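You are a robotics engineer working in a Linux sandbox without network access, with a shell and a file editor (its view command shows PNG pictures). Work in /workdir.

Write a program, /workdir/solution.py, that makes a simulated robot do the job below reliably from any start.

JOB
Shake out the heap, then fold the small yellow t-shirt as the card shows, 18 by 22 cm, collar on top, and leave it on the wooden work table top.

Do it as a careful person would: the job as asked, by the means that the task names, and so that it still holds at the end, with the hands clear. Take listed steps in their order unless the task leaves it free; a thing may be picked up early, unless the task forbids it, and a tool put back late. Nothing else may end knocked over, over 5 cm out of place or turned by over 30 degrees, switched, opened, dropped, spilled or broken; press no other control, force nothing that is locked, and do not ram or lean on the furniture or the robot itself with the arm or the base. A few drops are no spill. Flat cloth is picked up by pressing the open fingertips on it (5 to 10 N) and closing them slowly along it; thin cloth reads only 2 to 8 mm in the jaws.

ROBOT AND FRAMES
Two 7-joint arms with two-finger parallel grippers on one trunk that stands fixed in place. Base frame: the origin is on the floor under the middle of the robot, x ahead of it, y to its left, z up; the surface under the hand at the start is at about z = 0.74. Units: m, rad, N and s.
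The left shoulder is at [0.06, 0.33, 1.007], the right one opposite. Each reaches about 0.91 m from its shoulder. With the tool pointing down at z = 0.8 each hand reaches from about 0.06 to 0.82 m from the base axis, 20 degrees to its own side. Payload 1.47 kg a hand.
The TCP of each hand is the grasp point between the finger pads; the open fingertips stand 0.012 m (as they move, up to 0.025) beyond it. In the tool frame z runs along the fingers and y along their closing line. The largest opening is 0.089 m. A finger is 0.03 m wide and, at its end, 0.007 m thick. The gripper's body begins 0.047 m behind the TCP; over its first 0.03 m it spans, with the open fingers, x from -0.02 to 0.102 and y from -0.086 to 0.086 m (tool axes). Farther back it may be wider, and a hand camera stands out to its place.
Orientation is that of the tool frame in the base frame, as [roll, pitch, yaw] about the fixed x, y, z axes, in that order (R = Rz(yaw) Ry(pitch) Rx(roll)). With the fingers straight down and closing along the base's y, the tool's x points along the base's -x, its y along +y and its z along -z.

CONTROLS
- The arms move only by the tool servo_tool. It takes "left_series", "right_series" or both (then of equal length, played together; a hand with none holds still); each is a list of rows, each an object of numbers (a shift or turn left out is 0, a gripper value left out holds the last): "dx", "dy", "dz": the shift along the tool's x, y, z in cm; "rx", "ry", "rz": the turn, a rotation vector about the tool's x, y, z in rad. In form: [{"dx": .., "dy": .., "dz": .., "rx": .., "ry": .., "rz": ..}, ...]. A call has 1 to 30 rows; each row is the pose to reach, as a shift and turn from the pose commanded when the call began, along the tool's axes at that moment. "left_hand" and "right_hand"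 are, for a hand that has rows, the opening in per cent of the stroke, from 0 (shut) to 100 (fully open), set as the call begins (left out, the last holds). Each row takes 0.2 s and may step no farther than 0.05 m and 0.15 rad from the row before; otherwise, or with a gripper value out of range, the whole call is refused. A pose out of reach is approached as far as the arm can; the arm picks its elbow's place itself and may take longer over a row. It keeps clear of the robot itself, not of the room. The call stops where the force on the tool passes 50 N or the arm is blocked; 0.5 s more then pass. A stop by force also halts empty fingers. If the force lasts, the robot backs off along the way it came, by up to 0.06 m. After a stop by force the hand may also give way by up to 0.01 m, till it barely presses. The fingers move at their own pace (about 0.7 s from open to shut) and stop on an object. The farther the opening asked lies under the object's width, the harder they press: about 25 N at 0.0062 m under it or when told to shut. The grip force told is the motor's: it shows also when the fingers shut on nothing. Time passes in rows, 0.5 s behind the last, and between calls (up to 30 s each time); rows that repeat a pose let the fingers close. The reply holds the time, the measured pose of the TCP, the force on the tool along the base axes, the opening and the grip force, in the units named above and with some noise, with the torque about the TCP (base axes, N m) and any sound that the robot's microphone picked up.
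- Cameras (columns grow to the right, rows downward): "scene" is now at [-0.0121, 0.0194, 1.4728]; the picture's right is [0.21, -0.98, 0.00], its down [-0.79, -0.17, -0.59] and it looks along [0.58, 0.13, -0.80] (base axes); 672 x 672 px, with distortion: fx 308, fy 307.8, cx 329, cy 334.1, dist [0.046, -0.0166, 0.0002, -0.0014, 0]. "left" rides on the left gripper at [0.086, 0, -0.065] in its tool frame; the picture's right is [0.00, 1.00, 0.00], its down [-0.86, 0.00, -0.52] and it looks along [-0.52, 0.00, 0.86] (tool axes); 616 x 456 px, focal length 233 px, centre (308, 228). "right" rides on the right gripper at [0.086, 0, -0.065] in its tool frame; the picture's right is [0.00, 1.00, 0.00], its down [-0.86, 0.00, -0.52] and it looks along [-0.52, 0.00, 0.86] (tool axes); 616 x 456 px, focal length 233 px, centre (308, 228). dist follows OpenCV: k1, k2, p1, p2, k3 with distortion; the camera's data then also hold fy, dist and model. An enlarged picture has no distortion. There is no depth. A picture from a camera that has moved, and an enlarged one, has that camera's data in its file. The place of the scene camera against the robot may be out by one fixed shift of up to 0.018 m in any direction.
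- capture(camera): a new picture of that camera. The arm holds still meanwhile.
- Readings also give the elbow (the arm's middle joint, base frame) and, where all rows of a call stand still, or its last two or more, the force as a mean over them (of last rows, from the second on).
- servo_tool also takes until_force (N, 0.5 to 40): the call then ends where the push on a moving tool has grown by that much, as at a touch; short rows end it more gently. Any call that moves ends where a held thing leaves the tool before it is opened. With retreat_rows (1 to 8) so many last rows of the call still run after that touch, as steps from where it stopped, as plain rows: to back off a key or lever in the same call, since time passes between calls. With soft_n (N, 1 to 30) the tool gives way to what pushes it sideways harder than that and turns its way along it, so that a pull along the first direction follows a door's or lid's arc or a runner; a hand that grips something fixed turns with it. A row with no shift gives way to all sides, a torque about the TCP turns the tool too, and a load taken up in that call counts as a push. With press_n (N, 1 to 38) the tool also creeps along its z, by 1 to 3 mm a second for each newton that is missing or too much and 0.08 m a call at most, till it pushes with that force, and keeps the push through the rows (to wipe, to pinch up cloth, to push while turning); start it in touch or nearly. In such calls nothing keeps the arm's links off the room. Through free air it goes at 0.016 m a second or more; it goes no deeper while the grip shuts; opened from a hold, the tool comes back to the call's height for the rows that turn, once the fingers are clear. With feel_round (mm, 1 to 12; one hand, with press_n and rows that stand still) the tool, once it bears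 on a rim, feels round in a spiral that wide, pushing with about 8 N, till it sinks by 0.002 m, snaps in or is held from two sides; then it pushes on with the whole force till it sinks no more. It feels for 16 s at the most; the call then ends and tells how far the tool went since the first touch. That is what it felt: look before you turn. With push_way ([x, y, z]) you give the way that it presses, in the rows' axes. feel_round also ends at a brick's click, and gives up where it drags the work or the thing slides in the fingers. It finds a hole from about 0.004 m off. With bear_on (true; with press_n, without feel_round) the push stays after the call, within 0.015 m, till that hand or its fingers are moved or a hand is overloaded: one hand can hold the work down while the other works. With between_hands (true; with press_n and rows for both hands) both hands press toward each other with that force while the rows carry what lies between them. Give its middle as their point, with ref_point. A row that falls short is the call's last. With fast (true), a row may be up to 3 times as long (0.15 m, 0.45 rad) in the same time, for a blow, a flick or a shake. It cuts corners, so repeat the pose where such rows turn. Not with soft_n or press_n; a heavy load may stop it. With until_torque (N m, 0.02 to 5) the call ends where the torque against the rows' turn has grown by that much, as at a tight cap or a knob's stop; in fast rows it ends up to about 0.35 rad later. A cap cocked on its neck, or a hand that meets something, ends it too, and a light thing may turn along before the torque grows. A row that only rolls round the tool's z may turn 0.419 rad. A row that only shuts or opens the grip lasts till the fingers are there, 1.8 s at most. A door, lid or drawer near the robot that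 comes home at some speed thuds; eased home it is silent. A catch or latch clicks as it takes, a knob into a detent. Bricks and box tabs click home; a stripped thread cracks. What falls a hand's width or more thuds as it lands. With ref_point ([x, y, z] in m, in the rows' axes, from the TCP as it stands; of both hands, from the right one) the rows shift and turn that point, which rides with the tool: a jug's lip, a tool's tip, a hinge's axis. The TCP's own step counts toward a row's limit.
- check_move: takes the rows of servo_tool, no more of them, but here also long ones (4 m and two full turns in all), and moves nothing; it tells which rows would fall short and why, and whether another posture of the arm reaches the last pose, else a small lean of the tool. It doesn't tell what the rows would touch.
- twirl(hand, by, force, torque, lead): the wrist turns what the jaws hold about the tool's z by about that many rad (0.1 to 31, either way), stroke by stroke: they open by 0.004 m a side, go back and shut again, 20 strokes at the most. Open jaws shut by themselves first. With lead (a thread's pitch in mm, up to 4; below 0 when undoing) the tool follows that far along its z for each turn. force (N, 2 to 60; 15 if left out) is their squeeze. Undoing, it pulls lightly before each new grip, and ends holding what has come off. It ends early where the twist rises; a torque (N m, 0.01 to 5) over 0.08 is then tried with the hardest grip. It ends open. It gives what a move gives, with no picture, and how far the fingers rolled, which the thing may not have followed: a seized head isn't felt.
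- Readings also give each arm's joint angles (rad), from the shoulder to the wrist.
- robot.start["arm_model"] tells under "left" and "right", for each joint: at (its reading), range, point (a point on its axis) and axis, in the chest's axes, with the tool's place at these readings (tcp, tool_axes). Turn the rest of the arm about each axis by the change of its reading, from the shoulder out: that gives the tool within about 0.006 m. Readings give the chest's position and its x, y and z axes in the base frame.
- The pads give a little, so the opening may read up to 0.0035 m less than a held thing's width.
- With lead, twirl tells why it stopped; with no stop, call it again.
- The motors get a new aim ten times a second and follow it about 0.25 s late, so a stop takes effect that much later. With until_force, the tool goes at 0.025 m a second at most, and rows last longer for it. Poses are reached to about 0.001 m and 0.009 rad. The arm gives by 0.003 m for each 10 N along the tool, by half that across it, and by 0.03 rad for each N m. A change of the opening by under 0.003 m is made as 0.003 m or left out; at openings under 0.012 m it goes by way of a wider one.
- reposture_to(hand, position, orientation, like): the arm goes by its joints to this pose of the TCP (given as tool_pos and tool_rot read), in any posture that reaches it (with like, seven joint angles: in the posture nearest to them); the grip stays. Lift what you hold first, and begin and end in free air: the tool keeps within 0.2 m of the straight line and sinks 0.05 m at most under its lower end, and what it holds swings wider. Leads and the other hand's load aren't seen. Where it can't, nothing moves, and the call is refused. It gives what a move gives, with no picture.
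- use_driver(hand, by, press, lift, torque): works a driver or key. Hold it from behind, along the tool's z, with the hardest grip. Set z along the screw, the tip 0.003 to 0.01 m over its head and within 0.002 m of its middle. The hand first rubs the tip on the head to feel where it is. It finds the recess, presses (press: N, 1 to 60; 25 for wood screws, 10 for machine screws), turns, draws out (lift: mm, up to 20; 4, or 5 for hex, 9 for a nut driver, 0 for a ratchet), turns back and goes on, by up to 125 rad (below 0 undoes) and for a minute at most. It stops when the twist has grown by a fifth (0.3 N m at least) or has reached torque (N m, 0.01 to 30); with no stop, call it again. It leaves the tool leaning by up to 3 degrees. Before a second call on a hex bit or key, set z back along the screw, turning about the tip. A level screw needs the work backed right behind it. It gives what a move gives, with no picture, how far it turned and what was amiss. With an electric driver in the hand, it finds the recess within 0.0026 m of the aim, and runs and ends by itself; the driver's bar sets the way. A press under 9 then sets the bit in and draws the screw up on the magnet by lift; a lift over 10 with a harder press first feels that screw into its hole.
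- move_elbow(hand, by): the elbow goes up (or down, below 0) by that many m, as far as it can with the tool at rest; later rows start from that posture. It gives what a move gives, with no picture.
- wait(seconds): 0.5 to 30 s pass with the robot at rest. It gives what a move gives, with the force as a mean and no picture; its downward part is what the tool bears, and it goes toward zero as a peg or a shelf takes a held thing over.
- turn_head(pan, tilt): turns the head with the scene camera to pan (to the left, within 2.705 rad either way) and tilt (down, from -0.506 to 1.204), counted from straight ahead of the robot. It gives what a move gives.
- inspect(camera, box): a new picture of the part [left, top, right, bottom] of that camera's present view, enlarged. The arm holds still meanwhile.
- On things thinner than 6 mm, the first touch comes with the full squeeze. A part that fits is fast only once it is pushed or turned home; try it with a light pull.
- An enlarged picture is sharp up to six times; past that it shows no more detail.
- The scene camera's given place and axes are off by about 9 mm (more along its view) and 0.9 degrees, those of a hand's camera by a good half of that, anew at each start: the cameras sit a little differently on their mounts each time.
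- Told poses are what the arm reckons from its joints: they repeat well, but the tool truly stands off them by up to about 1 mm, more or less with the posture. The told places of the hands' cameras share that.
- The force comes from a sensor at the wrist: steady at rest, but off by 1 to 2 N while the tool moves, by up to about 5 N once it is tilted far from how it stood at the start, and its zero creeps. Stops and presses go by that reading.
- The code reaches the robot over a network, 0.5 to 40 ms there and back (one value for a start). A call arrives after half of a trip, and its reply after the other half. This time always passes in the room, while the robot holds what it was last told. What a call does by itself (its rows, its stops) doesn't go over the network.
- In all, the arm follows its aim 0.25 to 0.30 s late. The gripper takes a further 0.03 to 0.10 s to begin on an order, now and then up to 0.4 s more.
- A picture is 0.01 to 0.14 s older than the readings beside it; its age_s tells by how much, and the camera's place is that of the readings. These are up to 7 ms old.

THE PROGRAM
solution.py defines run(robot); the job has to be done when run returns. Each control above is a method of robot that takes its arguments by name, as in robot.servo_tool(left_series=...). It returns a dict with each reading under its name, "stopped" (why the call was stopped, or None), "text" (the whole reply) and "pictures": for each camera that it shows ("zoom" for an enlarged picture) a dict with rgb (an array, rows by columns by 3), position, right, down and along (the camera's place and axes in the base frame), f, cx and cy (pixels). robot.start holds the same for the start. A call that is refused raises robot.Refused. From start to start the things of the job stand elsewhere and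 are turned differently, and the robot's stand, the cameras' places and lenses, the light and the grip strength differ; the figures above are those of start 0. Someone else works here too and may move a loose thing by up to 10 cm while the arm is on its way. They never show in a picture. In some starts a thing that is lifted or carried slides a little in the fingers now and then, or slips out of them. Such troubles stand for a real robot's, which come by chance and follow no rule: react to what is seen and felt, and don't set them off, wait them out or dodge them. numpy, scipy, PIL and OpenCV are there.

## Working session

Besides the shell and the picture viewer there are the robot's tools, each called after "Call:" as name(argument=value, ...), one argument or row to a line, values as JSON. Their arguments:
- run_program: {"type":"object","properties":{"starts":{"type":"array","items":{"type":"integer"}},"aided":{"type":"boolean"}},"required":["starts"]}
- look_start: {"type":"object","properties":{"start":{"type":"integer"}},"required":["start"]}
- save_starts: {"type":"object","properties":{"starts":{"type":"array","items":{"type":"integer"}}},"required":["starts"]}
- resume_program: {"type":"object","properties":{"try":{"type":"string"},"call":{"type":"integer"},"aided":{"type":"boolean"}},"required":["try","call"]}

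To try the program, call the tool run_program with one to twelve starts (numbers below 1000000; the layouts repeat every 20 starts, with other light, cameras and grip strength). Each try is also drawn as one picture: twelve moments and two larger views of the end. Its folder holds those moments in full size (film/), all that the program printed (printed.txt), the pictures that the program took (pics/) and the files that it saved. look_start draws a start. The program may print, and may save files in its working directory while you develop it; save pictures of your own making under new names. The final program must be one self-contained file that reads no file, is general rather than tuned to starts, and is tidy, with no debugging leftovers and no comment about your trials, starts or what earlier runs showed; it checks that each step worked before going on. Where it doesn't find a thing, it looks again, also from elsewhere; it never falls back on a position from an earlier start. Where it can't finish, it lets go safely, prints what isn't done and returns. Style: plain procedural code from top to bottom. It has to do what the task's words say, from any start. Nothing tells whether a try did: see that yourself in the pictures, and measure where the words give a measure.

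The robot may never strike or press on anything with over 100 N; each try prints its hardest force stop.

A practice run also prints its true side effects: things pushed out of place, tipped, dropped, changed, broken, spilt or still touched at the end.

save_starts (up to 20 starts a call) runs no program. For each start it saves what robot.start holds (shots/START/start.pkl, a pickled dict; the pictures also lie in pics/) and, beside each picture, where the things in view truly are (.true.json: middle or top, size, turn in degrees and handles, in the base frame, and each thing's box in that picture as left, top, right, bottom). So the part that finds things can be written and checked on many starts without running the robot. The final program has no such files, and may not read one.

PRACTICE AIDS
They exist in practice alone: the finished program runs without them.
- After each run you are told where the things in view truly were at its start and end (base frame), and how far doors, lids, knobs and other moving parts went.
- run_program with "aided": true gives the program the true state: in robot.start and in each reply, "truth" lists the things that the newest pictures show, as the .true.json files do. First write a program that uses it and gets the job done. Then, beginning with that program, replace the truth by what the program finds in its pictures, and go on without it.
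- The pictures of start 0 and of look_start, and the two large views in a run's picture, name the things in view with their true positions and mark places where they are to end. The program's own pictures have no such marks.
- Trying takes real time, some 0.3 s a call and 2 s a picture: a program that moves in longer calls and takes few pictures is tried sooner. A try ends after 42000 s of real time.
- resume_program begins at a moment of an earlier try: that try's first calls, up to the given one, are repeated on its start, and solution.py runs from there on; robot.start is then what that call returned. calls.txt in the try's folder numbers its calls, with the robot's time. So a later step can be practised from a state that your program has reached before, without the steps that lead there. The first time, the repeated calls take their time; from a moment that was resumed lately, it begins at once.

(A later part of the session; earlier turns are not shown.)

```bash
cd /workdir; cat src/b_see.py
```

```text
# ---------------------------------------------------------------- seeing

def project(picture, points):
    points = np.asarray(points, float) - picture["position"]
    depth = np.maximum(points @ picture["along"], 1e-3)
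    x, y = points @ picture["right"] / depth, points @ picture["down"] / depth
    if picture.get("dist") is not None:
        k1, k2, p1, p2, k3 = picture["dist"]
        r = np.minimum(x * x + y * y, 3)
        gain = 1 + k1 * r + k2 * r * r + k3 * r ** 3
        x, y = x * gain + 2 * p1 * x * y + p2 * (r + 2 * x * x), y * gain + p1 * (r + 2 * y * y) + 2 * p2 * x * y
    return np.stack([x * picture["f"] + picture["cx"], y * picture.get("fy", picture["f"]) + picture["cy"]], -1) - 0.5


def yellow(rgb):
    r, g, b = np.moveaxis(cv2.GaussianBlur(rgb.astype(np.float32), (0, 0), 0.7), -1, 0)
    return (g - b > 0.30 * (r + 6)) & (g - b > 0.52 * (r - b)) & (r > 0.9 * g)


def blue(rgb):
    r, g, b = np.moveaxis(cv2.GaussianBlur(rgb.astype(np.float32), (0, 0), 0.7), -1, 0)
    return (b > 1.25 * r + 4) & (b > 1.2 * g + 3)


def finger_marks(rgb):
    """The innermost column and the top row of each open finger in a hand camera's picture."""
    bright = cv2.resize(rgb[235:345, 160:456].max(-1).astype(np.float32), None, fx=4, fy=4,
                        interpolation=cv2.INTER_CUBIC)
    marks = []
    for part, side in ((bright[:, :592], -1), (bright[:, :591:-1], 1)):
        part = cv2.GaussianBlur(part, (0, 0), 2)
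        dark = part < (np.percentile(part, 5) + np.percentile(part, 50)) / 2
        _, labels, sizes, _ = cv2.connectedComponentsWithStats(dark.astype(np.uint8))
        finger = labels == 1 + np.argmax(sizes[1:, 4])
        top = np.argmax(finger.sum(1) >= 16)
        inner = np.argmax(finger[top:top + 240].sum(0)[::-1] >= 16)
        marks += [side * inner / 4, 7 + top / 4]
    return np.array(marks)


def mount_error(picture):
    """How the camera sits on its mount (shift and turn in its own axes), from where it sees its fingers."""
    marks = finger_marks(picture["rgb"])
    corners = np.array([(-0.0444, 0.044, 0.1146), (-0.047, 0.02327, 0.1025),
                        (0.0444, 0.044, 0.1146), (0.047, 0.02327, 0.1025)])

    def misfit(error):
        seen = Rotation.from_rotvec(error[3:]).inv().apply(corners - error[:3])
        pixels = seen[range(4), [0, 1, 0, 1]] / seen[:, 2] * picture["f"]
        return np.r_[(pixels - marks) / 0.7, error[:3] / 0.0035, error[3:] / 0.005]

    fit = least_squares(misfit, np.zeros(6))
    log("   mount", marks, fit.x * 1000, fit.cost)  #dev
    return (fit.x, marks) if fit.cost < 16 else None


def plan_view(hand, height):
    """A hand camera's picture laid on the plane at that height over the table, and where it is valid."""
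    picture = dict(state["robot"].capture(camera=hand)["pictures"][hand])
    error, marks = state["mount"][hand]
    axes = np.stack([picture["right"], picture["down"], picture["along"]], 1)
    picture["position"] = picture["position"] + axes @ error[:3]
    picture["right"], picture["down"], picture["along"] = (axes @ Rotation.from_rotvec(error[3:]).as_matrix()).T
    pixels = project(picture, np.dstack([GRID, np.full(GRID.shape[:2], state["table"] + height)]))
    u, v = np.moveaxis(pixels.astype(np.float32), -1, 0)
    x, y = u - picture["cx"], v - picture["cy"]
    free = y < min(marks[1], marks[3]) - 5
    if hand not in state["shut"]:
        free |= (x > marks[0] + 6) & (x < marks[2] - 6) & (y < 150)
    return cv2.remap(picture["rgb"], u, v, cv2.INTER_LINEAR), free & (abs(x) < picture["cx"] - 2) & (v > 1)


def lookout(x=0.62, y=0.0, lean=0.33):
    return {hand: pose(hand, at((x, y + 0.15 * SIDE[hand]), 0.36), 0.0, lean, 0.0) for hand in HANDS}


def go_and_rest(station):
    travel([station], 0.1, 100, fast=True)
    for hand, (point, axes) in station.items():
        joints = state["reply"][hand + "_joint angles"]
        if max(abs(joints[2]), abs(joints[4])) > 1.3 or np.linalg.norm(tip(hand) - point) > 0.02:
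            log("REPOSTURE", hand, joints)  #dev
            take_posture(hand, point, axes)
    travel([station])


def biggest(mask):
    """The largest patch of a mask, filled, with its outline on the table; None if there is none to speak of."""
    mask = cv2.morphologyEx(mask.astype(np.uint8), cv2.MORPH_OPEN, np.ones((3, 3)))
    mask = cv2.morphologyEx(mask, cv2.MORPH_CLOSE, np.ones((5, 5)))
    contours = cv2.findContours(mask, cv2.RETR_EXTERNAL, cv2.CHAIN_APPROX_NONE)[0]
    contour = max(contours, key=cv2.contourArea, default=None)
    if contour is None or cv2.contourArea(contour) * CELL ** 2 < 0.006:
        return None
    return cv2.drawContours(np.zeros_like(mask), [contour], 0, 1, -1) > 0, GRID[contour[:, 0, 1], contour[:, 0, 0]]


def combine(views):
    """The shirt as all views that see a place agree on it: its mask, outline and the blue of its print."""
    cloth = np.any([valid for _, valid in views], 0)
    for rgb, valid in views:
        near = cv2.dilate(yellow(rgb).astype(np.uint8), np.ones((21, 21))) > 0
        ink = cv2.dilate((blue(rgb) & near).astype(np.uint8), np.ones((3, 3))) > 0
        cloth &= yellow(rgb) | ink | ~valid
    found = biggest(cloth)
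    if found is None:
        return None
    ink = np.any([blue(rgb) & valid for rgb, valid in views], 0) & found[0]
    return {"mask": found[0], "outline": found[1], "print": GRID[ink], "views": views}


def look(height=0.005, x=0.62):
    """Find the shirt from above with both hand cameras; from further places too if it isn't there."""
    for y in (0.0, 0.15, -0.15):
        go_and_rest(lookout(x, y))
        shirt = combine([plan_view(hand, height) for hand in HANDS])
        if shirt:
            report("look")  #dev
            return shirt
    raise Stuck("the shirt is not to be seen on the table")


def shows_print(shirt):
    return len(shirt["print"]) * CELL ** 2 > 0.0004


def front_edge(views):
    """Where the table top begins, seen as the sharpest rise in brightness ahead of the robot."""
    rows = (GRID[:, 0, 0] < 0.55)
    rises = []
    for rgb, valid in views:
        red = np.log(rgb[..., 0] + 8.0)
        usable = valid & ~yellow(rgb) & (abs(GRID[..., 1]) < 0.3)
        rises.append(np.where(np.roll(usable, 2, 0) & np.roll(usable, -2, 0),
                              np.roll(red, 2, 0) - np.roll(red, -2, 0), 0)[rows][:-2])
    return float(GRID[rows, 0, 0][np.argmax(np.hstack(rises).sum(1))])


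def print_faces_robot(place):
    """Whether the head camera sees the blue of the print about this place on the hanging shirt."""
    scene = state["scene"]
    centre = project(scene, place)
    half = 0.09 * scene["f"] / ((place - scene["position"]) @ scene["along"])
    box = [int(v) for v in np.clip(np.r_[centre - half, centre + half], 0, scene["rgb"].shape[0])]
    rgb = state["robot"].inspect(camera="scene", box=box)["pictures"]["zoom"]["rgb"]
    dump("face", rgb)  #dev
    log("   face: blue", blue(rgb).mean(), "yellow", yellow(rgb).mean())  #dev
    return blue(rgb).mean() > 0.008


# ---------------------------------------------------------------- the shirt's pattern, folded over once

def rim(polygon, spacing=0.01):
    return np.vstack([np.linspace(a, b, int(np.linalg.norm(b - a) / spacing) + 1, endpoint=False)
                      for a, b in zip(polygon, np.roll(polygon, -1, 0))])


def beyond(fit, points):
    """How far points of the pattern lie beyond the crease of fit = (x, y, turn, crease angle, crease offset)."""
    return (np.asarray(points) - MIDDLE) @ way(fit[3]) - fit[4]


def placed(fit, points):
    return fit[:2] + (np.asarray(points) - MIDDLE) @ np.array([way(fit[2]), across(way(fit[2]))])


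def folded(fit, points):
    """Where points of the pattern lie on the table."""
    return placed(fit, points - 2 * np.maximum(beyond(fit, points), 0)[..., None] * way(fit[3]))


def drawn(fit, edge, shrink=2):
    depth = beyond(fit, edge)[:, None]
    picture = np.zeros((GRID.shape[0] // shrink, GRID.shape[1] // shrink), np.uint8)
    for shift in (np.maximum(depth, 0), depth + np.maximum(depth, 0)) if depth.max() > 0 else (0 * depth,):
        cells = ((FAR, LEFT) - placed(fit, edge - shift * way(fit[3])))[:, ::-1] / CELL / shrink
        cv2.fillPoly(picture, [np.round(cells * 16).astype(np.int32)], 1, shift=4)
    return picture


def signature(mask, shrink=2):
    """The middle of a shape and how far it reaches from there in 72 directions."""
    points = GRID[::shrink, ::shrink][:mask.shape[0], :mask.shape[1]][mask > 0]
    centre = points.mean(0)
    offsets = points - centre
    reach = np.zeros(72)
    sectors = np.round(np.arctan2(offsets[:, 1], offsets[:, 0]) / (np.pi / 36)).astype(int) % 72
    np.maximum.at(reach, sectors, np.linalg.norm(offsets, axis=1))
    return centre, reach


def fit_pattern(shirt):
    """The place and single crease of the pattern that best explain the outline, and the share they explain."""
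    edge = rim(PATTERN)
    if "shapes" not in state:
        creases = [(0.0, 0.4)] + [(a, d) for a in np.arange(36) * np.pi / 18 for d in np.arange(0, 0.2, 0.02)]
        state["shapes"] = [(crease, *signature(drawn(np.array([0.65, 0, 0, *crease]), edge))) for crease in creases]
    mask = shirt["mask"][::2, ::2][:GRID.shape[0] // 2, :GRID.shape[1] // 2].astype(np.uint8)
    centre, reach = signature(mask)
    turned = np.array([np.roll(reach, -k) for k in range(72)])
    guesses = []
    for crease, middle, shape in state["shapes"]:
        errors = np.abs(turned - shape).mean(1)
        turn = np.argmin(errors) * np.pi / 36
        origin = centre + ((0.65, 0) - middle) @ np.array([way(turn), across(way(turn))])
        guesses.append((errors.min(), np.array([*origin, turn, *crease])))
    guesses.sort(key=lambda guess: guess[0])
    starts = []
    for _, fit in guesses:
        if all(abs(wrap(fit[2] - s[2])) > 0.4 or abs(wrap(fit[3] - s[3])) > 0.4 for s in starts):
            starts.append(fit)
        if len(starts) == 7:
            break

    def unexplained(fit):
        model = drawn(fit, edge)
        return cv2.countNonZero(model ^ mask) / cv2.countNonZero(model | mask)

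    steps = np.vstack([np.zeros(5), np.diag([0.015, 0.015, 0.08, 0.15, 0.02])])
    results = [minimize(unexplained, fit, method="Nelder-Mead",
                        options={"initial_simplex": fit + steps, "maxfev": 220}) for fit in starts]
    best = min(results, key=lambda result: result.fun)
    state["others"] = sorted((round(1 - r.fun, 3), np.round(r.x[2:], 2).tolist()) for r in results)[::-1]  #dev
    return best.x, 1 - best.fun


def nearest(outline, point):
    return outline[np.argmin(np.linalg.norm(outline - point, axis=1))]


def free_place(shirt, fit, name, side):
    """A named place of the pattern on the outline, if it is seen there with no other part of the shirt on it."""
    place = np.array(PLACES[name]) * (1, side)
    point = folded(fit, place)
    cloth = np.vstack([MIDDLE + (rim(PATTERN) - MIDDLE) * share for share in np.linspace(0.1, 1, 16)])
    foreign = folded(fit, cloth[np.linalg.norm(cloth - place, axis=1) > 0.09])
    seen = nearest(shirt["outline"], point)
    if beyond(fit, place) > 0.025 or np.linalg.norm(foreign - point, axis=1).min() < 0.028:
        return None
    return seen if np.linalg.norm(seen - point) < (0.02 if name == "shoulder" else 0.03) else None
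```

```bash
cd /workdir; cat src/c_spread.py
```

```text
# ---------------------------------------------------------------- getting ready

def get_ready():
    """Bring the arms to a handy posture, set the cameras right and find the table's height and front edge."""
    robot = state["robot"]
    for hand in HANDS:
        take_posture(hand, at((0.55, 0.22 * SIDE[hand]), 0.3), down())
    state["reply"] = robot.turn_head(pan=0.0, tilt=0.75)
    state["scene"] = robot.capture(camera="scene")["pictures"]["scene"]
    state["mount"] = {}
    for x, y in ((0.74, 0.0), (0.70, -0.12), (0.76, 0.1)):
        go_and_rest(lookout(x, y, 0.62))
        for hand in HANDS:
            found = hand not in state["mount"] and mount_error(robot.capture(camera=hand)["pictures"][hand])
            if found:
                state["mount"][hand] = found
        if len(state["mount"]) == 2:
            break
    else:
        raise Stuck("the hand cameras do not show the fingers clearly")
    shirt = look()
    state["edge"] = front_edge(shirt["views"])
    log("edge", state["edge"])  #dev
    spots = [np.array([state["edge"] + 0.12, y]) for y in (-0.3, -0.15, 0.15, 0.3)]
    spot = max(spots, key=lambda xy: np.linalg.norm(nearest(shirt["outline"], xy) - xy))
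    hand = "left" if spot[1] > 0 else "right"
    travel([{h: aside(h) for h in HANDS} | {hand: (at(spot, 0.09), down())}], 0.1, 30, fast=True)
    travel([{hand: (at(spot, 0.035), down())}], 0.03)
    travel([{hand: (at(spot, -0.035), down())}], 0.005, until_force=4)
    if not state["reply"]["stopped"]:
        raise Stuck("the table top was not felt")
    report("touch")  #dev
    state["table"] = tip(hand)[2] + 0.0003 * max(state["reply"][hand + "_wrist_force"][2], 0)
    log("table", state["table"])  #dev
    travel([raised([hand], 0.09)])


# ---------------------------------------------------------------- shaking out and spreading

def inward(shirt, point):
    near = GRID[shirt["mask"] & (np.linalg.norm(GRID - point, axis=-1) < 0.04)]
    return unit(near.mean(0) - point)


def in_reach(points):
    """Which points lie on the table where one hand or the other can pinch them."""
    far = np.hypot(points[..., 0] - 0.06, abs(points[..., 1]) - 0.33)
    return (points[..., 0] > state["edge"] + 0.012) & (far < 0.88)


def lay_in_line(hand):
    """Let the shirt hang from one hand, shake it and lay it out along the table."""
    side, x = SIDE[hand], state["edge"] + 0.13
    top, axes = pose(hand, at((x, 0.25 * side), 0.61), 0.0, 0.5)
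    shake = [{hand: (top - UP * drop, axes), "step": 0.14} for drop in (0.11, 0, 0, 0.11, 0, 0)]
    travel([raised([hand], 0.06), {hand: (top, axes)}] + shake, 0.085, fast=True)
    report("  hanging")  #dev
    travel([{hand: pose(hand, at((x, 0.16 * side), 0.47), -0.3 * side, 0.4)},
            {hand: pose(hand, at((x + 0.01, -0.28 * side), 0.02), -0.9 * side)}], 0.065, fast=True)
    state["held"] = [tip(hand)[:2]]
    let_go()


def hang_by(shirt, point, deeper):
    hand = "left" if point[1] > -0.02 else "right"
    into = inward(shirt, point)
    pinch({hand: pinch_pose(hand, point + (0.016 + deeper) * into, angle_of(into))})
    lay_in_line(hand)


def give_way(hand, turn):
    """How far the nearer hand of a pair leans, to stay under the other arm when the pair is turned."""
    return 0.38 * max(np.sin(turn) * SIDE[hand], 0) ** 3


def pair_poses(first, second, ordered=False):
    """Pinches at two places, closing across the line between them; if ordered, the left hand prefers the first."""
    options = []
    for left, right, bonus in ((first, second, ordered), (second, first, 0)):
        line = angle_of(left - right)
        if np.sin(line) > -0.25:
            poses = {hand: pinch_pose(hand, xy, line, give_way(hand, line - np.pi / 2))
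                     for hand, xy in zip(HANDS, (left, right))}
            room = min(gap(poses), gap(hover(poses, 0.11)))
            if room > 0.13 and all(reaches(hand, *hover(poses, 0.03)[hand]) for hand in HANDS):
                options.append((room + bonus, poses))
    return max(options, key=lambda option: option[0], default=(0, None))[1]


def pair(x, height, half, y=0.0, turn=0.0):
    """Both hands on a level line through (x, y), turned from straight across by turn."""
    line = way(np.pi / 2 + turn) * half
    return {hand: pose(hand, at(np.array([x, y]) + line * SIDE[hand], height), state["headings"][hand] + turn,
                       give_way(hand, turn)) for hand in HANDS}


def pull():
    forces = [np.array(state["reply"][hand + "_wrist_force"]) for hand in HANDS]
    return float((forces[1] - forces[0]) @ unit(tip("left") - tip("right")) / 2)


def lift_pair(depth, most):
    """Lift the shirt in both hands, draw its upper edge taut and shake it; gives half the distance of the hands."""
    line = (tip("left") - tip("right"))[:2]
    turn = wrap(angle_of(line) - np.pi / 2)
    state["headings"] = {hand: np.pi / 2 * np.sign(wrap(heading_of(hand) - turn)) for hand in HANDS}
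    half = min(np.linalg.norm(line) / 2, most) - 0.008
    middle = (tip("left") + tip("right"))[:2] / 2
    x, height = state["edge"] + 0.05, depth + 0.06
    halfway = pair((middle[0] + x) / 2, height / 2 + 0.03, half, middle[1] / 2, turn / 2)
    travel([raised(HANDS, 0.05), halfway, pair(x, height, half)], 0.075, fast=True)
    report("  raised")  #dev
    slack = min(pull(), 1.5)
    while pull() < slack + 0.8 and half < most:
        half += 0.008 if half > most - 0.04 and most < 0.2 else 0.012
        travel([pair(x, height, half)])
        log("   half", half, "pull", pull())  #dev
    half -= min(0.008, max(pull() - slack - 1.2, 0) * 0.002)
    travel([pair(x, height - drop, half) for drop in (0.08, 0, 0, 0.08, 0, 0)], 0.14, fast=True)
    report("  shaken")  #dev
    shot(at((x, 0), height - 0.17), 0.33, "pair")  #dev
    return half


def drag_out(depth, half, step):
    """Lower the hanging shirt in front of the table and draw it over the edge, so that it lies smooth."""
    edge = state["edge"]
    end = edge + 0.035 + depth
    travel([pair(edge - 0.025, depth - 0.02, half), pair(edge - 0.03, 0.13, half), pair(edge + 0.09, 0.05, half),
            pair(end - 0.04, 0.03, half), dict(pair(end, 0.018, half), step=0.03)], step, fast=step > 0.047)
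    report("  laid")  #dev
    state["held"] = [tip(hand)[:2] for hand in HANDS]
    let_go()


def change_hands(half):
    """Lay the held edge down pointing away from the robot, and take it again with the hands changed over."""
    turn = np.pi / 2 if state["headings"]["left"] < 0 else -np.pi / 2
    side, x = np.sign(turn), state["edge"] + 0.06 + half
    travel([pair(x - 0.06, 0.42, half, 0.26 * side, 0.5 * turn), pair(x - 0.02, 0.22, half, 0.17 * side, 0.75 * turn),
            pair(x, 0.06, half, 0.04 * side, turn), dict(pair(x, 0.018, half, -0.02 * side, turn), step=0.03)],
           0.06, fast=True)
    spots = {hand: tip(other)[:2] - (0, BITE * side) for hand, other in zip(HANDS, HANDS[::-1])}
    let_go()
    shirt = look()
    mark("swap", shirt, list(spots.values()))  #dev
    edges = {hand: nearest(shirt["outline"], spot) for hand, spot in spots.items()}
    if any(np.linalg.norm(edges[hand] - spots[hand]) > 0.03 for hand in HANDS):
        raise Trouble("the shoulders are not where they were laid")
    pinch({hand: pinch_pose(hand, edge + (0, 0.004 * side), 0.0, give_way(hand, -turn))
           for hand, edge in edges.items()})


def hold_shoulders(poses):
    """Take the shirt by its shoulders and lay it face down, with the hem toward the robot."""
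    depth = PLACES["shoulder"][0] - BITE
    pinch(poses)
    half = lift_pair(depth, 0.175)
    if print_faces_robot((tip("left") + tip("right")) / 2 - UP * 0.08):
        change_hands(half)
        half = lift_pair(depth, 0.175)
    drag_out(depth, half, 0.046)


def hold_hem(poses):
    depth = HALF[:, 0].max() - BITE
    pinch(poses)
    drag_out(depth, lift_pair(depth, 0.165), 0.06)


def hold_corners(poses):
    """Take the shirt by any two corners and lay it out; the closer they are, the deeper it hangs."""
    pinch(poses)
    half = lift_pair(0.42, 0.275)
    drag_out(np.clip(0.79 - 2 * half, 0.33, 0.43), half, 0.06)


def edge_poses(shirt, fit, name, deeper):
    """Pinches on both shoulders or both hem corners, if they lie free."""
    points = [free_place(shirt, fit, name, side) for side in (1, -1)]
    if points[0] is None or points[1] is None or not in_reach(np.array(points)).all():
        return None
    line = unit(points[0] - points[1])
    into = across(line) * np.sign(across(line) @ (placed(fit, MIDDLE) - points[0]))
    inset = 0.012 if name == "hem" else 0.0
    spots = []
    for point, side in zip(points, (1, -1)):
        offsets = shirt["outline"] - (point - line * side * inset)
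        close = offsets[(abs(offsets @ line) < 0.003) & (abs(offsets @ into) < 0.03)] @ into
        spots.append(point - line * side * inset + into * (INSET + deeper + (close.min() if len(close) else 0)))
    return pair_poses(*spots[::-1 if shows_print(shirt) else 1], ordered=name == "shoulder")


def bluntness(shirt, points, radius):
    """The share of a disc round each point that is cloth: a quarter at a square corner, half on a straight edge."""
    cloth = GRID[::2, ::2][shirt["mask"][::2, ::2]]
    counts = [np.count_nonzero(np.linalg.norm(cloth - point, axis=1) < radius) for point in points]
    return np.array(counts) * (2 * CELL) ** 2 / (np.pi * radius ** 2)


def corners(shirt):
    """The ends that were last held, the more pointed first, and the corner that lies farthest from them."""
    points = shirt["outline"][in_reach(shirt["outline"])][::2]
    if len(points) == 0:
        raise Stuck("the shirt is out of reach")
    middle = GRID[shirt["mask"]].mean(0)
    blunt = bluntness(shirt, points, 0.04)
    ends = [points[np.argmax((points - place) @ unit(place - middle) - 0.2 * blunt
                             - 2 * np.maximum(np.linalg.norm(points - place, axis=1) - 0.05, 0))]
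            for place in state["held"]]
    if len(ends) == 2:
        ends = [ends[k] for k in np.argsort(bluntness(shirt, ends, 0.09))]
        depth = abs((points - ends[0]) @ across(unit(ends[1] - ends[0])))
    else:
        depth = np.linalg.norm(points - (ends[0] if ends else middle), axis=1)
    best = np.argmax(depth - 0.15 * blunt)
    return ends, points[best], depth[best]


def open_further(shirt, fit, share, done):
    """Do the one hold that promises most for the shirt as it lies, and name it."""
    deeper = 0.006 * done[-3:].count("miss")
    holds_made = [name for name in done if name != "miss"]
    area = shirt["mask"].sum() * CELL ** 2
    known = share > (0.92 if area < 0.1 else 0.87 if area < 0.12 else 0.82) and deeper < 0.015
    note = "%.2f a%.3f" % (share, area)  #dev
    if known and holds_made[-2:] != ["shoulders"] * 2 and (poses := edge_poses(shirt, fit, "shoulder", deeper)):
        mark("shoulders", shirt, [p[0] for p in poses.values()], fit, note)  #dev
        hold_shoulders(poses)
        return "shoulders"
    if known and holds_made[-1] != "hem" and (poses := edge_poses(shirt, fit, "hem", deeper)):
        mark("hem", shirt, [p[0] for p in poses.values()], fit, note)  #dev
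        hold_hem(poses)
        return "hem"
    ends, corner, depth = corners(shirt)
    note += " d%.2f" % depth  #dev
    stuck = holds_made[-4:] == ["corners"] * 4 or deeper > 0.015
    if not stuck and depth > (0.11 if len(ends) == 2 else 0.3):
        for end in ends:
            spots = [point + (0.016 + deeper) * inward(shirt, point) for point in (end, corner)]
            if np.linalg.norm(end - corner) > 0.2 and (poses := pair_poses(*spots)):
                mark("corners", shirt, [p[0] for p in poses.values()], fit, note)  #dev
                hold_corners(poses)
                return "corners"
    point = ends[0] if len(ends) == 2 and depth <= 0.11 else corner
    mark("line", shirt, [point], fit, note)  #dev
    hang_by(shirt, point, deeper)
    return "line"


def recover():
    """After a slip or a stop, lay down whatever a hand still holds."""
    holding = [hand for hand in HANDS if holds(hand)]
    empty = [hand for hand in HANDS if hand not in holding[:1]]
    state["shut"], state["held"] = set(holding[:1]), []
    travel([raised(empty, 0.002), raised(empty, 0.004), raised(empty, 0.1)], opening=60)
    travel([{hand: aside(hand) for hand in empty}])
    if holding:
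        lay_in_line(holding[0])


def lies_ready(shirt, fit):
    """Whether the shirt lies flat and face down before the robot, with its hem on the table's near side."""
    edge = rim(PATTERN)
    misfit = np.array([np.linalg.norm(shirt["outline"] - point, axis=1).min() for point in placed(fit, edge)])
    sleeves = (edge[:, 0] > 0.23) & (abs(edge[:, 1]) > 0.09)
    hem = placed(fit, [(0, HALF[0, 1]), (0, -HALF[0, 1])])[:, 0] - state["edge"]
    log("   ready?", misfit[~sleeves].max(), misfit[sleeves].max(), hem, wrap(fit[2]), fit[1], len(shirt["print"]))  #dev
    return (misfit[~sleeves].max() < 0.014 and misfit[sleeves].max() < 0.03 and not shows_print(shirt)
            and abs(wrap(fit[2])) < 0.15 and abs(fit[1]) < 0.06 and 0 < hem.min() and hem.max() < 0.07)


def spread():
    """Shake out the shirt and lay it flat, face down; gives it as seen, with a frame at the middle of its hem."""
    done = ["heap"]
    while state["reply"]["time"] < LAST_HOLD:
        try:
            shirt = look()
            fit, share = fit_pattern(shirt)
            log("==", done, share, fit, time.strftime("%H:%M:%S"))  #dev
            if lies_ready(shirt, fit):
                return shirt, (placed(fit, (0, 0)), wrap(fit[2]))
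            done.append(open_further(shirt, fit, share, done))
        except Missed:
            log("MISSED"); report("  missed")  #dev
            let_go()
            done.append("miss")
        except Trouble as trouble:
            print("Putting the shirt down again:", trouble)
            log("TROUBLE", trouble); report("  trouble")  #dev
            recover()
            done.append("heap")
    raise Stuck("the shirt could not be spread flat")
```

```bash
cd /workdir; cat src/d_fold.py src/dev_tools.py src/x_main.py src/mk.sh; cat tmp/t3.py; cat dev/fake2.py
```

```text
# ---------------------------------------------------------------- measuring the flat shirt

def local(points, frame):
    """Points as (along, across) in frame = (origin, angle)."""
    return (points - frame[0]) @ np.array([way(frame[1]), across(way(frame[1]))]).T


def world(point, frame):
    return frame[0] + point[0] * way(frame[1]) + point[1] * across(way(frame[1]))


def border(shirt, frame, axis, side, stations):
    """How far the shirt reaches along one axis of the frame, to one side, at stations on the other axis."""
    points = local(shirt["outline"], frame)
    reach = [points[abs(points[:, 1 - axis] - s) < 0.003, axis] * side for s in stations]
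    if sum(len(r) > 0 for r in reach) < 0.7 * len(reach):
        raise Trouble("an edge of the shirt is not where it should be")
    return side * np.array([r.max() + CELL / 2 if len(r) else np.nan for r in reach])


def side_line(shirt, frame, side, length):
    """Slope and offset of the line that most of a side edge lies on, and how far the rest stands out from it."""
    stations = np.arange(0.03, length, 0.01)
    values = border(shirt, frame, 1, side, stations)
    line = least_squares(lambda p: np.nan_to_num(np.polyval(p, stations) - values), (0.0, np.nanmedian(values)),
                         loss="soft_l1", f_scale=0.002).x
    return line, np.nanmax((values - np.polyval(line, stations)) * side)


def near_end(shirt, frame, v=0.0, spread=0.07):
    return np.nanmedian(border(shirt, frame, 0, -1, v + np.linspace(-spread, spread, 9)))


def far_end(shirt, frame):
    return np.nanmax(border(shirt, frame, 0, 1, np.arange(-0.07, 0.071, 0.005)))


def squared(shirt, frame, line):
    """The frame laid along this line, with its origin at the near end of the shirt."""
    frame = world((0, line[1]), frame), frame[1] + np.arctan(line[0])
    return world((near_end(shirt, frame), 0), frame), frame[1]


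def centred(shirt, frame, length):
    """The frame laid midway between the side edges, and the widths at both ends of that length."""
    left, right = (side_line(shirt, frame, side, length)[0] for side in (1, -1))
    return squared(shirt, frame, (left + right) / 2), np.polyval(left - right, (0, length))


# ---------------------------------------------------------------- folding

def arc(start, end, rise, share):
    """A point on the way of a fold, which leaves start and comes down on end."""
    return start + (end - start) * (1 - np.cos(np.pi * share)) / 2 + UP * rise * np.sin(np.pi * share)


def check(good, fault):
    if not good:
        log("FAULT", fault)  #dev
        if V.get("lenient"): return  #dev
        raise Trouble(fault)


def fold_side(shirt, frame, deeper, side, crease):
    """Take the sleeve and the hem corner of one side and lay them in, over a crease given as a line."""
    far_hand, near_hand = HANDS if side > 0 else HANDS[::-1]
    points = local(shirt["outline"], frame) * (1, side)
    sleeve = points[points[:, 1] > points[:, 1].max() - 0.006].mean(0)
    check(abs(sleeve - PLACES["sleeve"]).max() < 0.05, "a sleeve does not lie out flat")
    stations = {near_hand: near_end(shirt, frame, 0.125 * side, 0.015) + 0.018, far_hand: sleeve[0] + 0.002}
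    poses, ends, rises = {}, {}, {}
    for hand, u in stations.items():
        jaws = side * np.nanmean(border(shirt, frame, 1, side, u + np.array([-0.008, 0, 0.008]))) - INSET - deeper
        jaws -= 0.005 * (hand == near_hand)
        width = side * np.polyval(crease, u)
        poses[hand] = pinch_pose(hand, world((u, side * jaws), frame), frame[1], 0.08)
        end = local(poses[hand][0][:2], frame)[0], side * (2 * width - jaws + 0.028)
        ends[hand] = at(world(end, frame), 0.022 if hand == near_hand or side < 0 else 0.028)
        rises[hand] = 0.55 * (jaws - DRAW - width)
        log("   side", hand, "u", u, "jaws", jaws, "width", width)  #dev
    mark("side", shirt, [p[0] for p in poses.values()] + list(ends.values()))  #dev
    pinch(poses)
    starts = {hand: tip(hand) for hand in HANDS}
    sweep = -side * across(way(frame[1])) * 0.04
    stations = []
    for share in np.linspace(0, 1, 10)[1:]:
        points = {hand: arc(starts[hand], ends[hand], rises[hand], share) for hand in HANDS}
        swing = np.array([0.08, 0.0]) + np.array([0.32, 0.5 * side]) * min(2 * share, 1)
        tilt = down(frame[1], np.linalg.norm(swing), frame[1] + angle_of(swing))
        ahead = pose(far_hand, points[far_hand] + np.append(sweep, 0) * share, frame[1], 0.08, frame[1])[1]
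        stations.append({near_hand: (points[near_hand], tilt), far_hand: (points[far_hand], ahead)})
    travel(stations[:4], 0.047)
    travel(stations[4:], 0.047)
    report("  folded")  #dev
    let_go(45, sweep)
    travel([{hand: pose(hand, tip(hand) + (0, 0.18 * SIDE[hand], 0.02), 0.0) for hand in HANDS}], 0.1, fast=True)


def fold_right(shirt, frame, deeper):
    """The first side in."""
    frame, widths = centred(shirt, frame, 0.22)
    state["body"] = widths.mean()
    sizes("flat", shirt, frame, 0.44)  #dev
    fold_side(shirt, frame, deeper, -1, (0, -WIDTH / 2))
    return frame


def fold_left(shirt, frame, deeper):
    """The other side in, over a crease at the card's width from the first."""
    frame = squared(shirt, frame, side_line(shirt, frame, 1, 0.22)[0] - (0, state["body"] / 2))
    sizes("one", shirt, frame, 0.44)  #dev
    crease, stray = side_line(shirt, frame, -1, 0.40)
    log("   crease", np.polyval(crease, (0, 0.4)), stray)  #dev
    check(max(abs(np.polyval(crease, (0, 0.4)) + WIDTH / 2)) < 0.02 and stray < STRAY, "the first side lies askew")
    fold_side(shirt, frame, deeper, 1, crease + (0, WIDTH))
    return frame


def close_pair(frame, u, height, lean=0.0, v=0.0):
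    """Both hands side by side across the strip, closing along it, with their cameras turned outward."""
    poses = {}
    for hand in HANDS:
        point, heading = at(world((u, v + SPAN / 2 * SIDE[hand]), frame), height), frame[1] + SIDE[hand] * np.pi / 2
        for forward in np.arange(lean, 1.0, 0.02):
            swing = forward * way(frame[1]) - 0.1 * way(heading)
            axes = down(heading, np.linalg.norm(swing), angle_of(swing))
            if reaches(hand, point + (0.008, 0, 0), axes):
                break
        poses[hand] = point, axes
    return poses


def table_edge(frame):
    return (state["edge"] - frame[0][0]) / np.cos(frame[1])


def fold_hem(shirt, frame, deeper):
    """Take the hem in both hands, draw the shirt nearer and lay the hem up to the collar."""
    frame, widths = centred(shirt, frame, 0.40)
    sizes("two", shirt, frame, 0.44)  #dev
    log("   widths", widths)  #dev
    check(max(abs(widths - WIDTH)) < LEEWAY, "the sides are not folded in to the right width")
    check(all(side_line(shirt, frame, side, 0.40)[1] < STRAY for side in (1, -1)), "a sleeve sticks out")
    hem = np.mean([near_end(shirt, frame, side * SPAN / 2, 0.008) for side in (1, -1)])
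    deeper += 0.003
    pinch(close_pair(frame, hem + INSET + deeper, 0.004, 0.08), thickness=0.002)
    edge = table_edge(frame)
    travel([close_pair(frame, u, height) for u, height in
            ((hem, 0.03), (edge - 0.075, 0.19), (edge + 0.03, 0.17), (edge + 0.11, 0.14))])
    held = combine([plan_view(hand, 0.006) for hand in HANDS])
    if held: mark("midway", held); log("   collar seen", far_end(held, frame) - edge)  #dev
    check(held and 0.2 < far_end(held, frame) - edge < 0.32, "the collar is not where it should be")
    end = far_end(held, frame) - CREEP - BITE - deeper
    travel([close_pair(frame, end - back, height) for back, height in ((0.05, 0.09), (0.012, 0.052), (0, 0.032))], 0.035)
    report("  folded")  #dev
    let_go(45, way(frame[1]) * 0.035)
    return frame


def turn_over(shirt, frame, deeper):
    """Take all layers at the open end, let the folded shirt hang and lay it down on its other face."""
    frame, widths = centred(shirt, frame, 0.19)
    end, edge = far_end(shirt, frame), table_edge(frame)
    sizes("three", shirt, frame, 0.22)  #dev
    log("   widths", widths, "length", end)  #dev
    check(abs(end - LENGTH - CREEP / 2) < 0.02 and max(abs(widths - WIDTH)) < 0.02, "the hem does not lie at the collar")
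    pinch(close_pair(frame, end - 0.048 - deeper / 2, 0.01, -0.1), 50, 10, 0.0052)
    travel([close_pair(frame, u, height, lean) for u, height, lean in
            ((end - 0.045, 0.05, 0), (end - 0.04, 0.16, 0.1), (edge + 0.27, 0.25, 0.3), (edge + 0.32, 0.25, 0.4))])
    report("  hanging")  #dev
    shot(at((0.68, 0), 0.13), 0.19, "hanging")  #dev
    travel([close_pair(frame, edge + u, height, 0.4) for u, height in
            ((0.30, 0.18), (0.21, 0.095), (0.13, 0.04), (0.10, 0.022))], 0.04)
    report("  turned")  #dev
    let_go(55, -way(frame[1]) * 0.035)
    return frame


def pat_flat(shirt, frame, deeper):
    """Pat down the crease, the sleeves next to it and the collar end."""
    frame, _ = centred(shirt, frame, 0.19)
    end = far_end(shirt, frame)
    sizes("four", shirt, frame, 0.22)  #dev
    check(shows_print(shirt) and abs(end - LENGTH) < 0.035, "the shirt did not turn over in one piece")
    spots = (end - 0.038, 0), (end - 0.038, SPAN / 2), (end - 0.105, SPAN / 2), (end - 0.11, 0), (0.04, 0)
    travel([close_pair(frame, spots[0][0], 0.1)], 0.1, 35, fast=True)
    travel([close_pair(frame, u, height, v=v) for u, v in spots for height in (0.065, 0.025, 0.008, 0.008, 0.008, 0.065)])
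    return frame


def faults(shirt, frame):
    """What is amiss with the folded shirt, measured against the card."""
    frame, widths = centred(shirt, frame, 0.19)
    stations = np.linspace(-0.07, 0.07, 8)
    crease, ends = border(shirt, frame, 0, 1, stations), border(shirt, frame, 0, -1, stations)
    length = np.nanmax(crease) - np.nanmin(ends)
    stray = max(side_line(shirt, frame, side, 0.19)[1] for side in (1, -1))
    rosette = local(shirt["print"], frame).mean(0) if shows_print(shirt) else np.zeros(2)
    sizes("end", shirt, frame, 0.22)  #dev
    log("   END widths", widths, "length", length, "stray", stray, "skew", np.ptp(crease), "rosette", rosette)  #dev
    print("The folded shirt measures %.1f by %.1f cm." % (widths.mean() * 100, length * 100))
    return [fault for good, fault in (
        (max(abs(widths - WIDTH)) < LEEWAY and abs(length - LENGTH) < LEEWAY, "its size is off"),
        (stray < STRAY and np.nanmax(crease) - np.nanmin(crease) < 0.016, "its edges stray"),
        (abs(rosette - ROSETTE).max() < 0.025, "its collar side does not lie smoothly on top")) if not good]


def look_along(frame, height, x):
    """Look again, and move the frame up to the near end of the shirt."""
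    shirt = look(height, x)
    return shirt, (world((local(shirt["outline"], frame)[:, 0].min(), 0), frame), frame[1])


def fold(shirt, frame):
    """The steps of the card; each begins by checking the one before, and pinches deeper after a miss."""
    view = 0.005, 0.62
    for step, next_view in ((fold_right, (0.005, 0.62)), (fold_left, (0.008, 0.62)), (fold_hem, (0.012, 0.54)),
                            (turn_over, (0.014, 0.55)), (pat_flat, (0.012, 0.55))):
        for deeper in (0.0, 0.007, 0.014):
            try:
                frame = step(shirt, frame, deeper)
                break
            except Missed:
                log("MISSED"); report("  missed")  #dev
                let_go()
                shirt, frame = look_along(frame, *view)
        else:
            raise Trouble("the shirt could not be pinched")
        view = next_view
        shirt, frame = look_along(frame, *view)
    return faults(shirt, frame)


# ---------------------------------------------------------------- the job

def do_job():
    """Spread and fold the shirt, over again while it comes out wrong; gives what is still amiss."""
    get_ready()
    while True:
        shirt, frame = spread()
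        try:
            amiss = fold(shirt, frame)
        except Trouble as trouble:
            amiss = [str(trouble)]
            recover()
        log("RESULT", amiss)  #dev
        if not amiss or state["reply"]["time"] > LAST_TRY:
            return amiss
        print("Beginning again:", "; ".join(amiss))
        state["held"] = []


def clear_hands():
    """Put down whatever is still held, and take both hands away from the table."""
    try:
        if state["shut"]:
            recover()
        travel([{hand: aside(hand) for hand in HANDS}], opening=100)
    except (Trouble, state["robot"].Refused) as trouble:
        print("The hands could not be cleared:", trouble)


def run(robot):
    state.update(robot=robot, reply=robot.start, table=0.74, shut=set(), held=[])
    try:
        amiss = do_job()
    except (Trouble, Stuck, robot.Refused) as trouble:
        amiss = [str(trouble)]
    clear_hands()
    print("Not done: " + "; ".join(amiss) if amiss else "The shirt is folded.")
import time, traceback
LOG = open("log.txt", "w", buffering=1)
V = {}


def log(*a):
    print(*[np.round(x, 3).tolist() if isinstance(x, (np.ndarray, float)) else x for x in a], file=LOG)


def report(tag=""):
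    r = state["reply"]
    log(tag, "t", r["time"], *[f"| {h[0]} {np.round(tip(h), 3).tolist()} F {r[h+'_wrist_force']} w {r[h+'_grip_width']}" for h in HANDS])
    log("        Q", r["left_joint angles"], r["right_joint angles"])
    for t in r.get("truth", []):
        if "own_corners" in t:
            log("     T", "H", t["own_corners"][:2], "S", t["own_corners"][2:], "N", t["neck"], "open", t["lies_open"], "top", t["top_z"], {k: v for k, v in t.items() if k not in ("name", "own_corners", "neck", "lies_open", "top_z", "corners", "centre", "box")})


def dump(name, rgb):
    state["n"] = state.get("n", 0) + 1
    cv2.imwrite("d%02d_%s.jpg" % (state["n"], name), np.ascontiguousarray(rgb[..., ::-1]))


def shot(centre, half, name):
    pic = state["scene"]
    c = project(pic, centre)
    h = half * pic["f"] / ((np.array(centre) - pic["position"]) @ pic["along"])
    dump(name, state["robot"].inspect(camera="scene", box=[int(b) for b in np.clip([c[0] - h, c[1] - h, c[0] + h, c[1] + h], 0, 672)])["pictures"]["zoom"]["rgb"])


def picture_of(shirt, points=(), fit=None, text=""):
    (a, va), (b, vb) = shirt["views"][:2]
    im = cv2.resize(np.where((((GRID[..., 1] > 0) & va) | ~vb)[..., None], a, b), None, fx=2, fy=2, interpolation=cv2.INTER_CUBIC)
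    px = lambda p: tuple(int(round(v)) for v in ((LEFT - p[1]) / CELL * 2 + 0.5, (FAR - p[0]) / CELL * 2 + 0.5))
    for p in shirt["outline"]:
        im[px(p)[::-1]] = (0, 255, 255)
    if fit is not None:
        e = rim(PATTERN, 0.006)
        for p, d in zip(folded(fit, e), beyond(fit, e)):
            cv2.circle(im, px(p), 1, (255, 0, 255) if d > 0 else (0, 0, 255), -1)
    for p in points:
        cv2.circle(im, px(p), 7, (255, 0, 0), 2)
    for t in state.get("reply", {}).get("truth", []):
        if "own_corners" in t:
            for k, p in zip("HHSSN", t["own_corners"] + [t["neck"]]):
                cv2.circle(im, px(p), 3, (255, 255, 255), -1)
                cv2.putText(im, k, px(p), 0, 0.7, (255, 255, 255), 2)
    im = np.ascontiguousarray(im[:, 180:940])
    cv2.putText(im, text, (5, 22), 0, 0.7, (255, 255, 255), 2)
    return im


def mark(name, shirt, points=(), fit=None, text=""):
    dump(name, picture_of(shirt, points, fit, text))
    np.savez_compressed("m%02d_%s.npz" % (state["n"], name), mask=shirt["mask"], outline=shirt["outline"], ink=shirt["print"])


def sizes(name, shirt, frame, length):
    log("##", name, "frame", frame[0], frame[1])
    mark(name, shirt)
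    shot(at(world((length / 2, 0), frame), 0), length * 0.55 + 0.04, name)
    try:
        st = np.arange(0.01, length, 0.02)
        log("   L", border(shirt, frame, 1, 1, st)); log("   R", border(shirt, frame, 1, -1, st))
        st = np.arange(-0.08, 0.081, 0.02)
        log("   near", border(shirt, frame, 0, -1, st)); log("   far", border(shirt, frame, 0, 1, st))
    except Trouble:
        pass

job = run


def run(robot):
    global LAST_TRY, LAST_HOLD
    LAST_TRY, LAST_HOLD = 0, 235
    log("start", time.strftime("%H:%M:%S"))
    try:
        job(robot)
    except Exception:
        log(traceback.format_exc())
        print("CRASH")
    log("end", state["reply"]["time"], time.strftime("%H:%M:%S"))
#!/bin/bash
# mk.sh main-file: builds a development solution.py
cd /workdir/src; cat a_base.py b_see.py c_spread.py d_fold.py dev_tools.py "$@" > ../solution.py; python3 -m py_compile ../solution.py
import sys,os; sys.path.insert(0,'/workdir/dev'); os.chdir('/workdir/tmp/fake'); os.system('rm -f *.jpg *.npz')
from fake2 import *
G={}; exec(open('/workdir/solution.py').read(),G)
P=G['PATTERN']; rect=lambda a,b,c,d:[(a,c),(b,c),(b,d),(a,d)]
def once(fit):
    fit=np.array(fit); e=G['rim'](P); d=G['beyond'](fit,e)[:,None]; n=G['way'](fit[3])
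    return dict(cloth=[G['placed'](fit,e-np.maximum(d,0)*n),G['placed'](fit,e-(d+np.maximum(d,0))*n)])
heap=[(0.48,0.16),(0.55,0.26),(0.66,0.2),(0.65,0.05),(0.55,0.08)]
line=[(0.54,-0.3),(0.6,-0.05),(0.58,0.1),(0.5,0.07),(0.47,0.0)]
line2=[(0.54,-0.3),(0.6,-0.05),(0.56,0.2),(0.5,0.07),(0.47,0.0)]
diag=once([0.69,0.0,np.pi/2+0.876,2.45,0.07])
hemst=once([0.64,0.02,5.08,1.18,0.08])
x1=P+(0.438,0)
sc=Shapes([heap,line,line2,hemst if len(sys.argv)>1 else diag,(0.88,0)-P,x1,x1,x1],[0])
r=Fake(3,sc); G['run'](r); print(r.t,r.calls)
"""A stand-in robot: checks the rows' limits, reach and joint ranges, and draws given shapes as the shirt."""
import sys, os, pickle, numpy as np, cv2
sys.path.insert(0,'/workdir/dev')
from scipy.spatial.transform import Rotation as Rot
import kin, vis, fake
class Fake(fake.Fake):
    def set(s,h,p,R,tag=''):
        fake.Fake.set(s,h,p,R)
        lo,hi=np.array(kin.AM[h]['range']).T
        if ((s.q[h]<lo+.1)|(s.q[h]>hi-.1)).any(): print('  LIMIT',s.calls,h,np.round(p,3),np.round(s.q[h],2))
        if abs(s.q[h][4])>1.2: print('  WRIST',s.calls,h,np.round(p,3),np.round(s.q[h],2))
        P=[]
        for k in ('left','right'):
            t,Q,pts,_=kin.fk(k,s.q[k]); J=[pts[3],pts[5],pts[6],t-Q[:,2]*0.075,t-Q[:,2]*0.075+Q[:,0]*0.065]
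            P.append(np.vstack([np.linspace(a,b,8) for a,b in zip(J,J[1:])]))
        D=np.linalg.norm(P[0][:,None]-P[1],axis=-1); i,j=np.unravel_index(D.argmin(),D.shape)
        if D.min()<0.112: print('   near',s.calls,i,j,np.round(P[0][i],2),np.round(P[1][j],2),round(D.min(),3),np.round(s.q['left'],2),np.round(s.q['right'],2))
        s.gap=min(getattr(s,'gap',9),np.linalg.norm(P[0][:,None]-P[1],axis=-1).min())
    def out(s):
        if getattr(s,'gap',9)<0.15: print('  gap',s.calls,round(s.gap,3),np.round(s.r['left_tool_pos'],2),np.round(s.r['right_tool_pos'],2))
        s.gap=9
        r=fake.Fake.out(s)
        if getattr(s,'touch',0): r['stopped']='touch'; s.touch=0
        return r
    def servo_tool(s,**a):
        s.touch='until_force' in a
        return fake.Fake.servo_tool(s,**a)
    def capture(s,camera):
        return {'pictures':{camera:s.cam(camera)}}
    def inspect(s,camera,box):
        im=np.zeros((100,100,3),np.uint8); im[:]=(190,160,60)
        if box[2]-box[0]<130 and s.scene.faces and s.scene.faces.pop(0): im[40:60,40:60]=(40,50,120)
        return {'pictures':{'zoom':{'rgb':im}}}
class Shapes(fake.Polys):
    def __init__(s,shapes,faces=()): fake.Polys.__init__(s,shapes); s.faces=list(faces); s.held={}
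    def truth(s): return []
    def moved(s,r,a):
        fake.Polys.moved(s,r,a); s.r=r
    def render(s,pic):
        im=np.zeros((456,616,3),np.uint8); im[:]=(40,30,25)
        def fill(P,col,z=0.745):
            P=np.array(P,float); P=np.vstack([np.linspace(a,b,20) for a,b in zip(P,np.roll(P,-1,0))]); P=np.c_[P,np.full(len(P),z)]
            P=P[(P-pic['position'])@pic['along']>0.02]
            if len(P)>2: cv2.fillPoly(im,[np.round(vis.project(pic,P)).astype(np.int32)],col)
        fill([(0.403,-.7),(0.403,.49),(1.2,.49),(1.2,-.7)],(130,85,60),0.74)
        shape=s.polys[s.i]
        if isinstance(shape,dict):
            for P in shape['held' if s.shut and 'held' in shape else 'cloth']: fill(P,(190,160,60))
            for P in shape.get('ink',[]): fill(P,(40,50,120))
        else: fill(shape,(190,160,60))
        for k in (-1,1): cv2.fillPoly(im,[np.array([(308+k*90,320),(308+k*106,281),(308+k*122,281),(308+k*220,400),(308+k*130,400)],np.int32)],(15,15,15))
        return im
```

```bash
cd /workdir; cat dev/fake.py; cat tmp/t1.py; cat dev/ed.py dev/lg.sh
```

```text
"""A stand-in robot: checks the rows' limits and reach, and replays stored pictures."""
import sys, runpy, os, pickle, numpy as np
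sys.path.insert(0,'/workdir/dev')
from scipy.spatial.transform import Rotation as Rot
import kin
class Refused(Exception): pass
class Fake:
    Refused=Refused
    def __init__(s,n=0,scene=None):
        s.start=pickle.load(open(f'/workdir/shots/{n}/start.pkl','rb')); s.r=dict(s.start); s.scene=scene
        s.q={h:np.array(s.start[h+'_joint angles']) for h in ('left','right')}; s.t=0; s.calls=0
    def pose(s,h): return np.array(s.r[h+'_tool_pos']),Rot.from_euler('xyz',s.r[h+'_tool_rot']).as_matrix()
    def set(s,h,p,R,tag=''):
        s.q[h],e=kin.ik(h,s.q[h],p,R)
        if e>0.003: print('  UNREACHED',s.calls,h,np.round(p,3),round(e,3),np.round(s.q[h],2))
        s.r[h+'_tool_pos']=list(map(float,p)); s.r[h+'_tool_rot']=list(Rot.from_matrix(R).as_euler('xyz')); s.r[h+'_joint angles']=list(s.q[h])
    def out(s):
        s.calls+=1; s.r['time']=round(s.t,1); s.r['stopped']=None
        if s.scene: s.r['truth']=s.scene.truth()
        return dict(s.r)
    def servo_tool(s,**a):
        n=0; k=3 if a.get('fast') else 1
        for h in ('left','right'):
            rows=a.get(h+'_series')
            if not rows: continue
            assert 1<=len(rows)<=30; n=len(rows)
            p0,R0=s.pose(h); d0=np.zeros(3); Q0=Rot.identity()
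            for r in rows:
                d=np.array([r.get(x,0) for x in ('dx','dy','dz')])/100; Q=Rot.from_rotvec([r.get(x,0) for x in ('rx','ry','rz')])
                assert np.linalg.norm(d-d0)<=0.05*k+1e-9,(d,d0); assert (Q0.inv()*Q).magnitude()<=0.15*k+1e-9
                d0,Q0=d,Q; s.set(h,p0+R0@d,R0@Q.as_matrix())
            if h+'_hand' in a: s.r[h+'_grip_width']=max(0.004,a[h+'_hand']*0.00089)
            if 'press_n' in a or 'until_force' in a:
                p,R=s.pose(h); low=p[2]+0.0245*R[2,2]-0.015*abs(R[2,0])
                s.set(h,p+R[:,2]*(low-0.74)/-R[2,2],R); s.r[h+'_wrist_force']=[0,0,6.]
            else: s.r[h+'_wrist_force']=[0,0,0.]
        s.t+=0.2*n+0.5
        if s.scene: s.scene.moved(s,a)
        return s.out()
    def reposture_to(s,hand,position,orientation,like=None):
        s.q[hand]=np.array(like); s.set(hand,np.array(position),Rot.from_euler('xyz',orientation).as_matrix()); return s.out()
    def turn_head(s,**a): return s.out()
    def wait(s,seconds): s.t+=seconds; return s.out()
    def cam(s,c):
        if c=='scene': return dict(s.start['pictures']['scene'])
        p,R=s.pose(c)
        pic=dict(position=p+R@[0.086,0,-0.065],right=R@[0,1,0],down=R@[-0.857,0,-0.515],along=R@[-0.515,0,0.857],f=233.,cx=308.,cy=228.)
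        pic['rgb']=s.scene.render(pic); return pic
    def capture(s,camera): return {'pictures':{camera:s.cam(camera)}}
    def inspect(s,camera,box): return {'pictures':{'zoom':s.cam(camera)}}
class Polys:
    def __init__(s,polys): s.polys=polys; s.i=0; s.shut=False
    def moved(s,r,a):
        shut=any(r.r[h+'_grip_width']<0.005 for h in ('left','right'))
        if s.shut and not shut: s.i=min(s.i+1,len(s.polys)-1)
        s.shut=shut
    def truth(s): return [dict(name='shirt',own_corners=[[.44,.15,.74],[.44,-.15,.74],[.8,.24,.74],[.8,-.24,.74]],neck=[.87,0,.74],lies_open=1,top_z=.75)]
    def render(s,pic):
        import cv2, vis
        im=np.zeros((456,616,3),np.uint8); im[:]=(130,85,60)
        P=np.array(s.polys[s.i]); uv=vis.project(pic,np.c_[P,np.full(len(P),0.743)])
        return cv2.fillPoly(im,[np.round(uv).astype(np.int32)],(190,160,60))
import sys,os; sys.path.insert(0,'/workdir/dev'); os.chdir('/workdir/tmp/fake'); os.system('rm -f *.jpg *.npz')
from fake2 import *
G={}; exec(open('/workdir/solution.py').read(),G)
P=G['PATTERN']; rect=lambda a,b,c,d:[(a,c),(b,c),(b,d),(a,d)]
x1=P+(0.43,0); one=x1.copy(); one[:,1]=np.maximum(one[:,1],-0.09); one[:,1]-=0.016
sc=Shapes([x1,one,dict(cloth=[rect(.43,.873,-.09,.09)],held=[rect(.5,.70,-.09,.09)]),rect(.48,.70,-.09,.09),rect(.47,.69,-.09,.09)],[1])
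r=Fake(3,sc); r.start["time"]=5; G['run'](r); print(r.t,r.calls)
def sub(f,a,b,n=1):
    f='/workdir/src/'+f; s=open(f).read(); assert s.count(a)>=1,(f,a); assert n==0 or s.count(a)==n,(f,a,s.count(a)); open(f,'w').write(s.replace(a,b))
#!/bin/bash
grep -v "        Q\|servo\|^look\|mount" runs/$1/log.txt | sed -E 's/ F \[[^]]*\]//g; s/\{\}//' | cut -c1-${2:-200}
```

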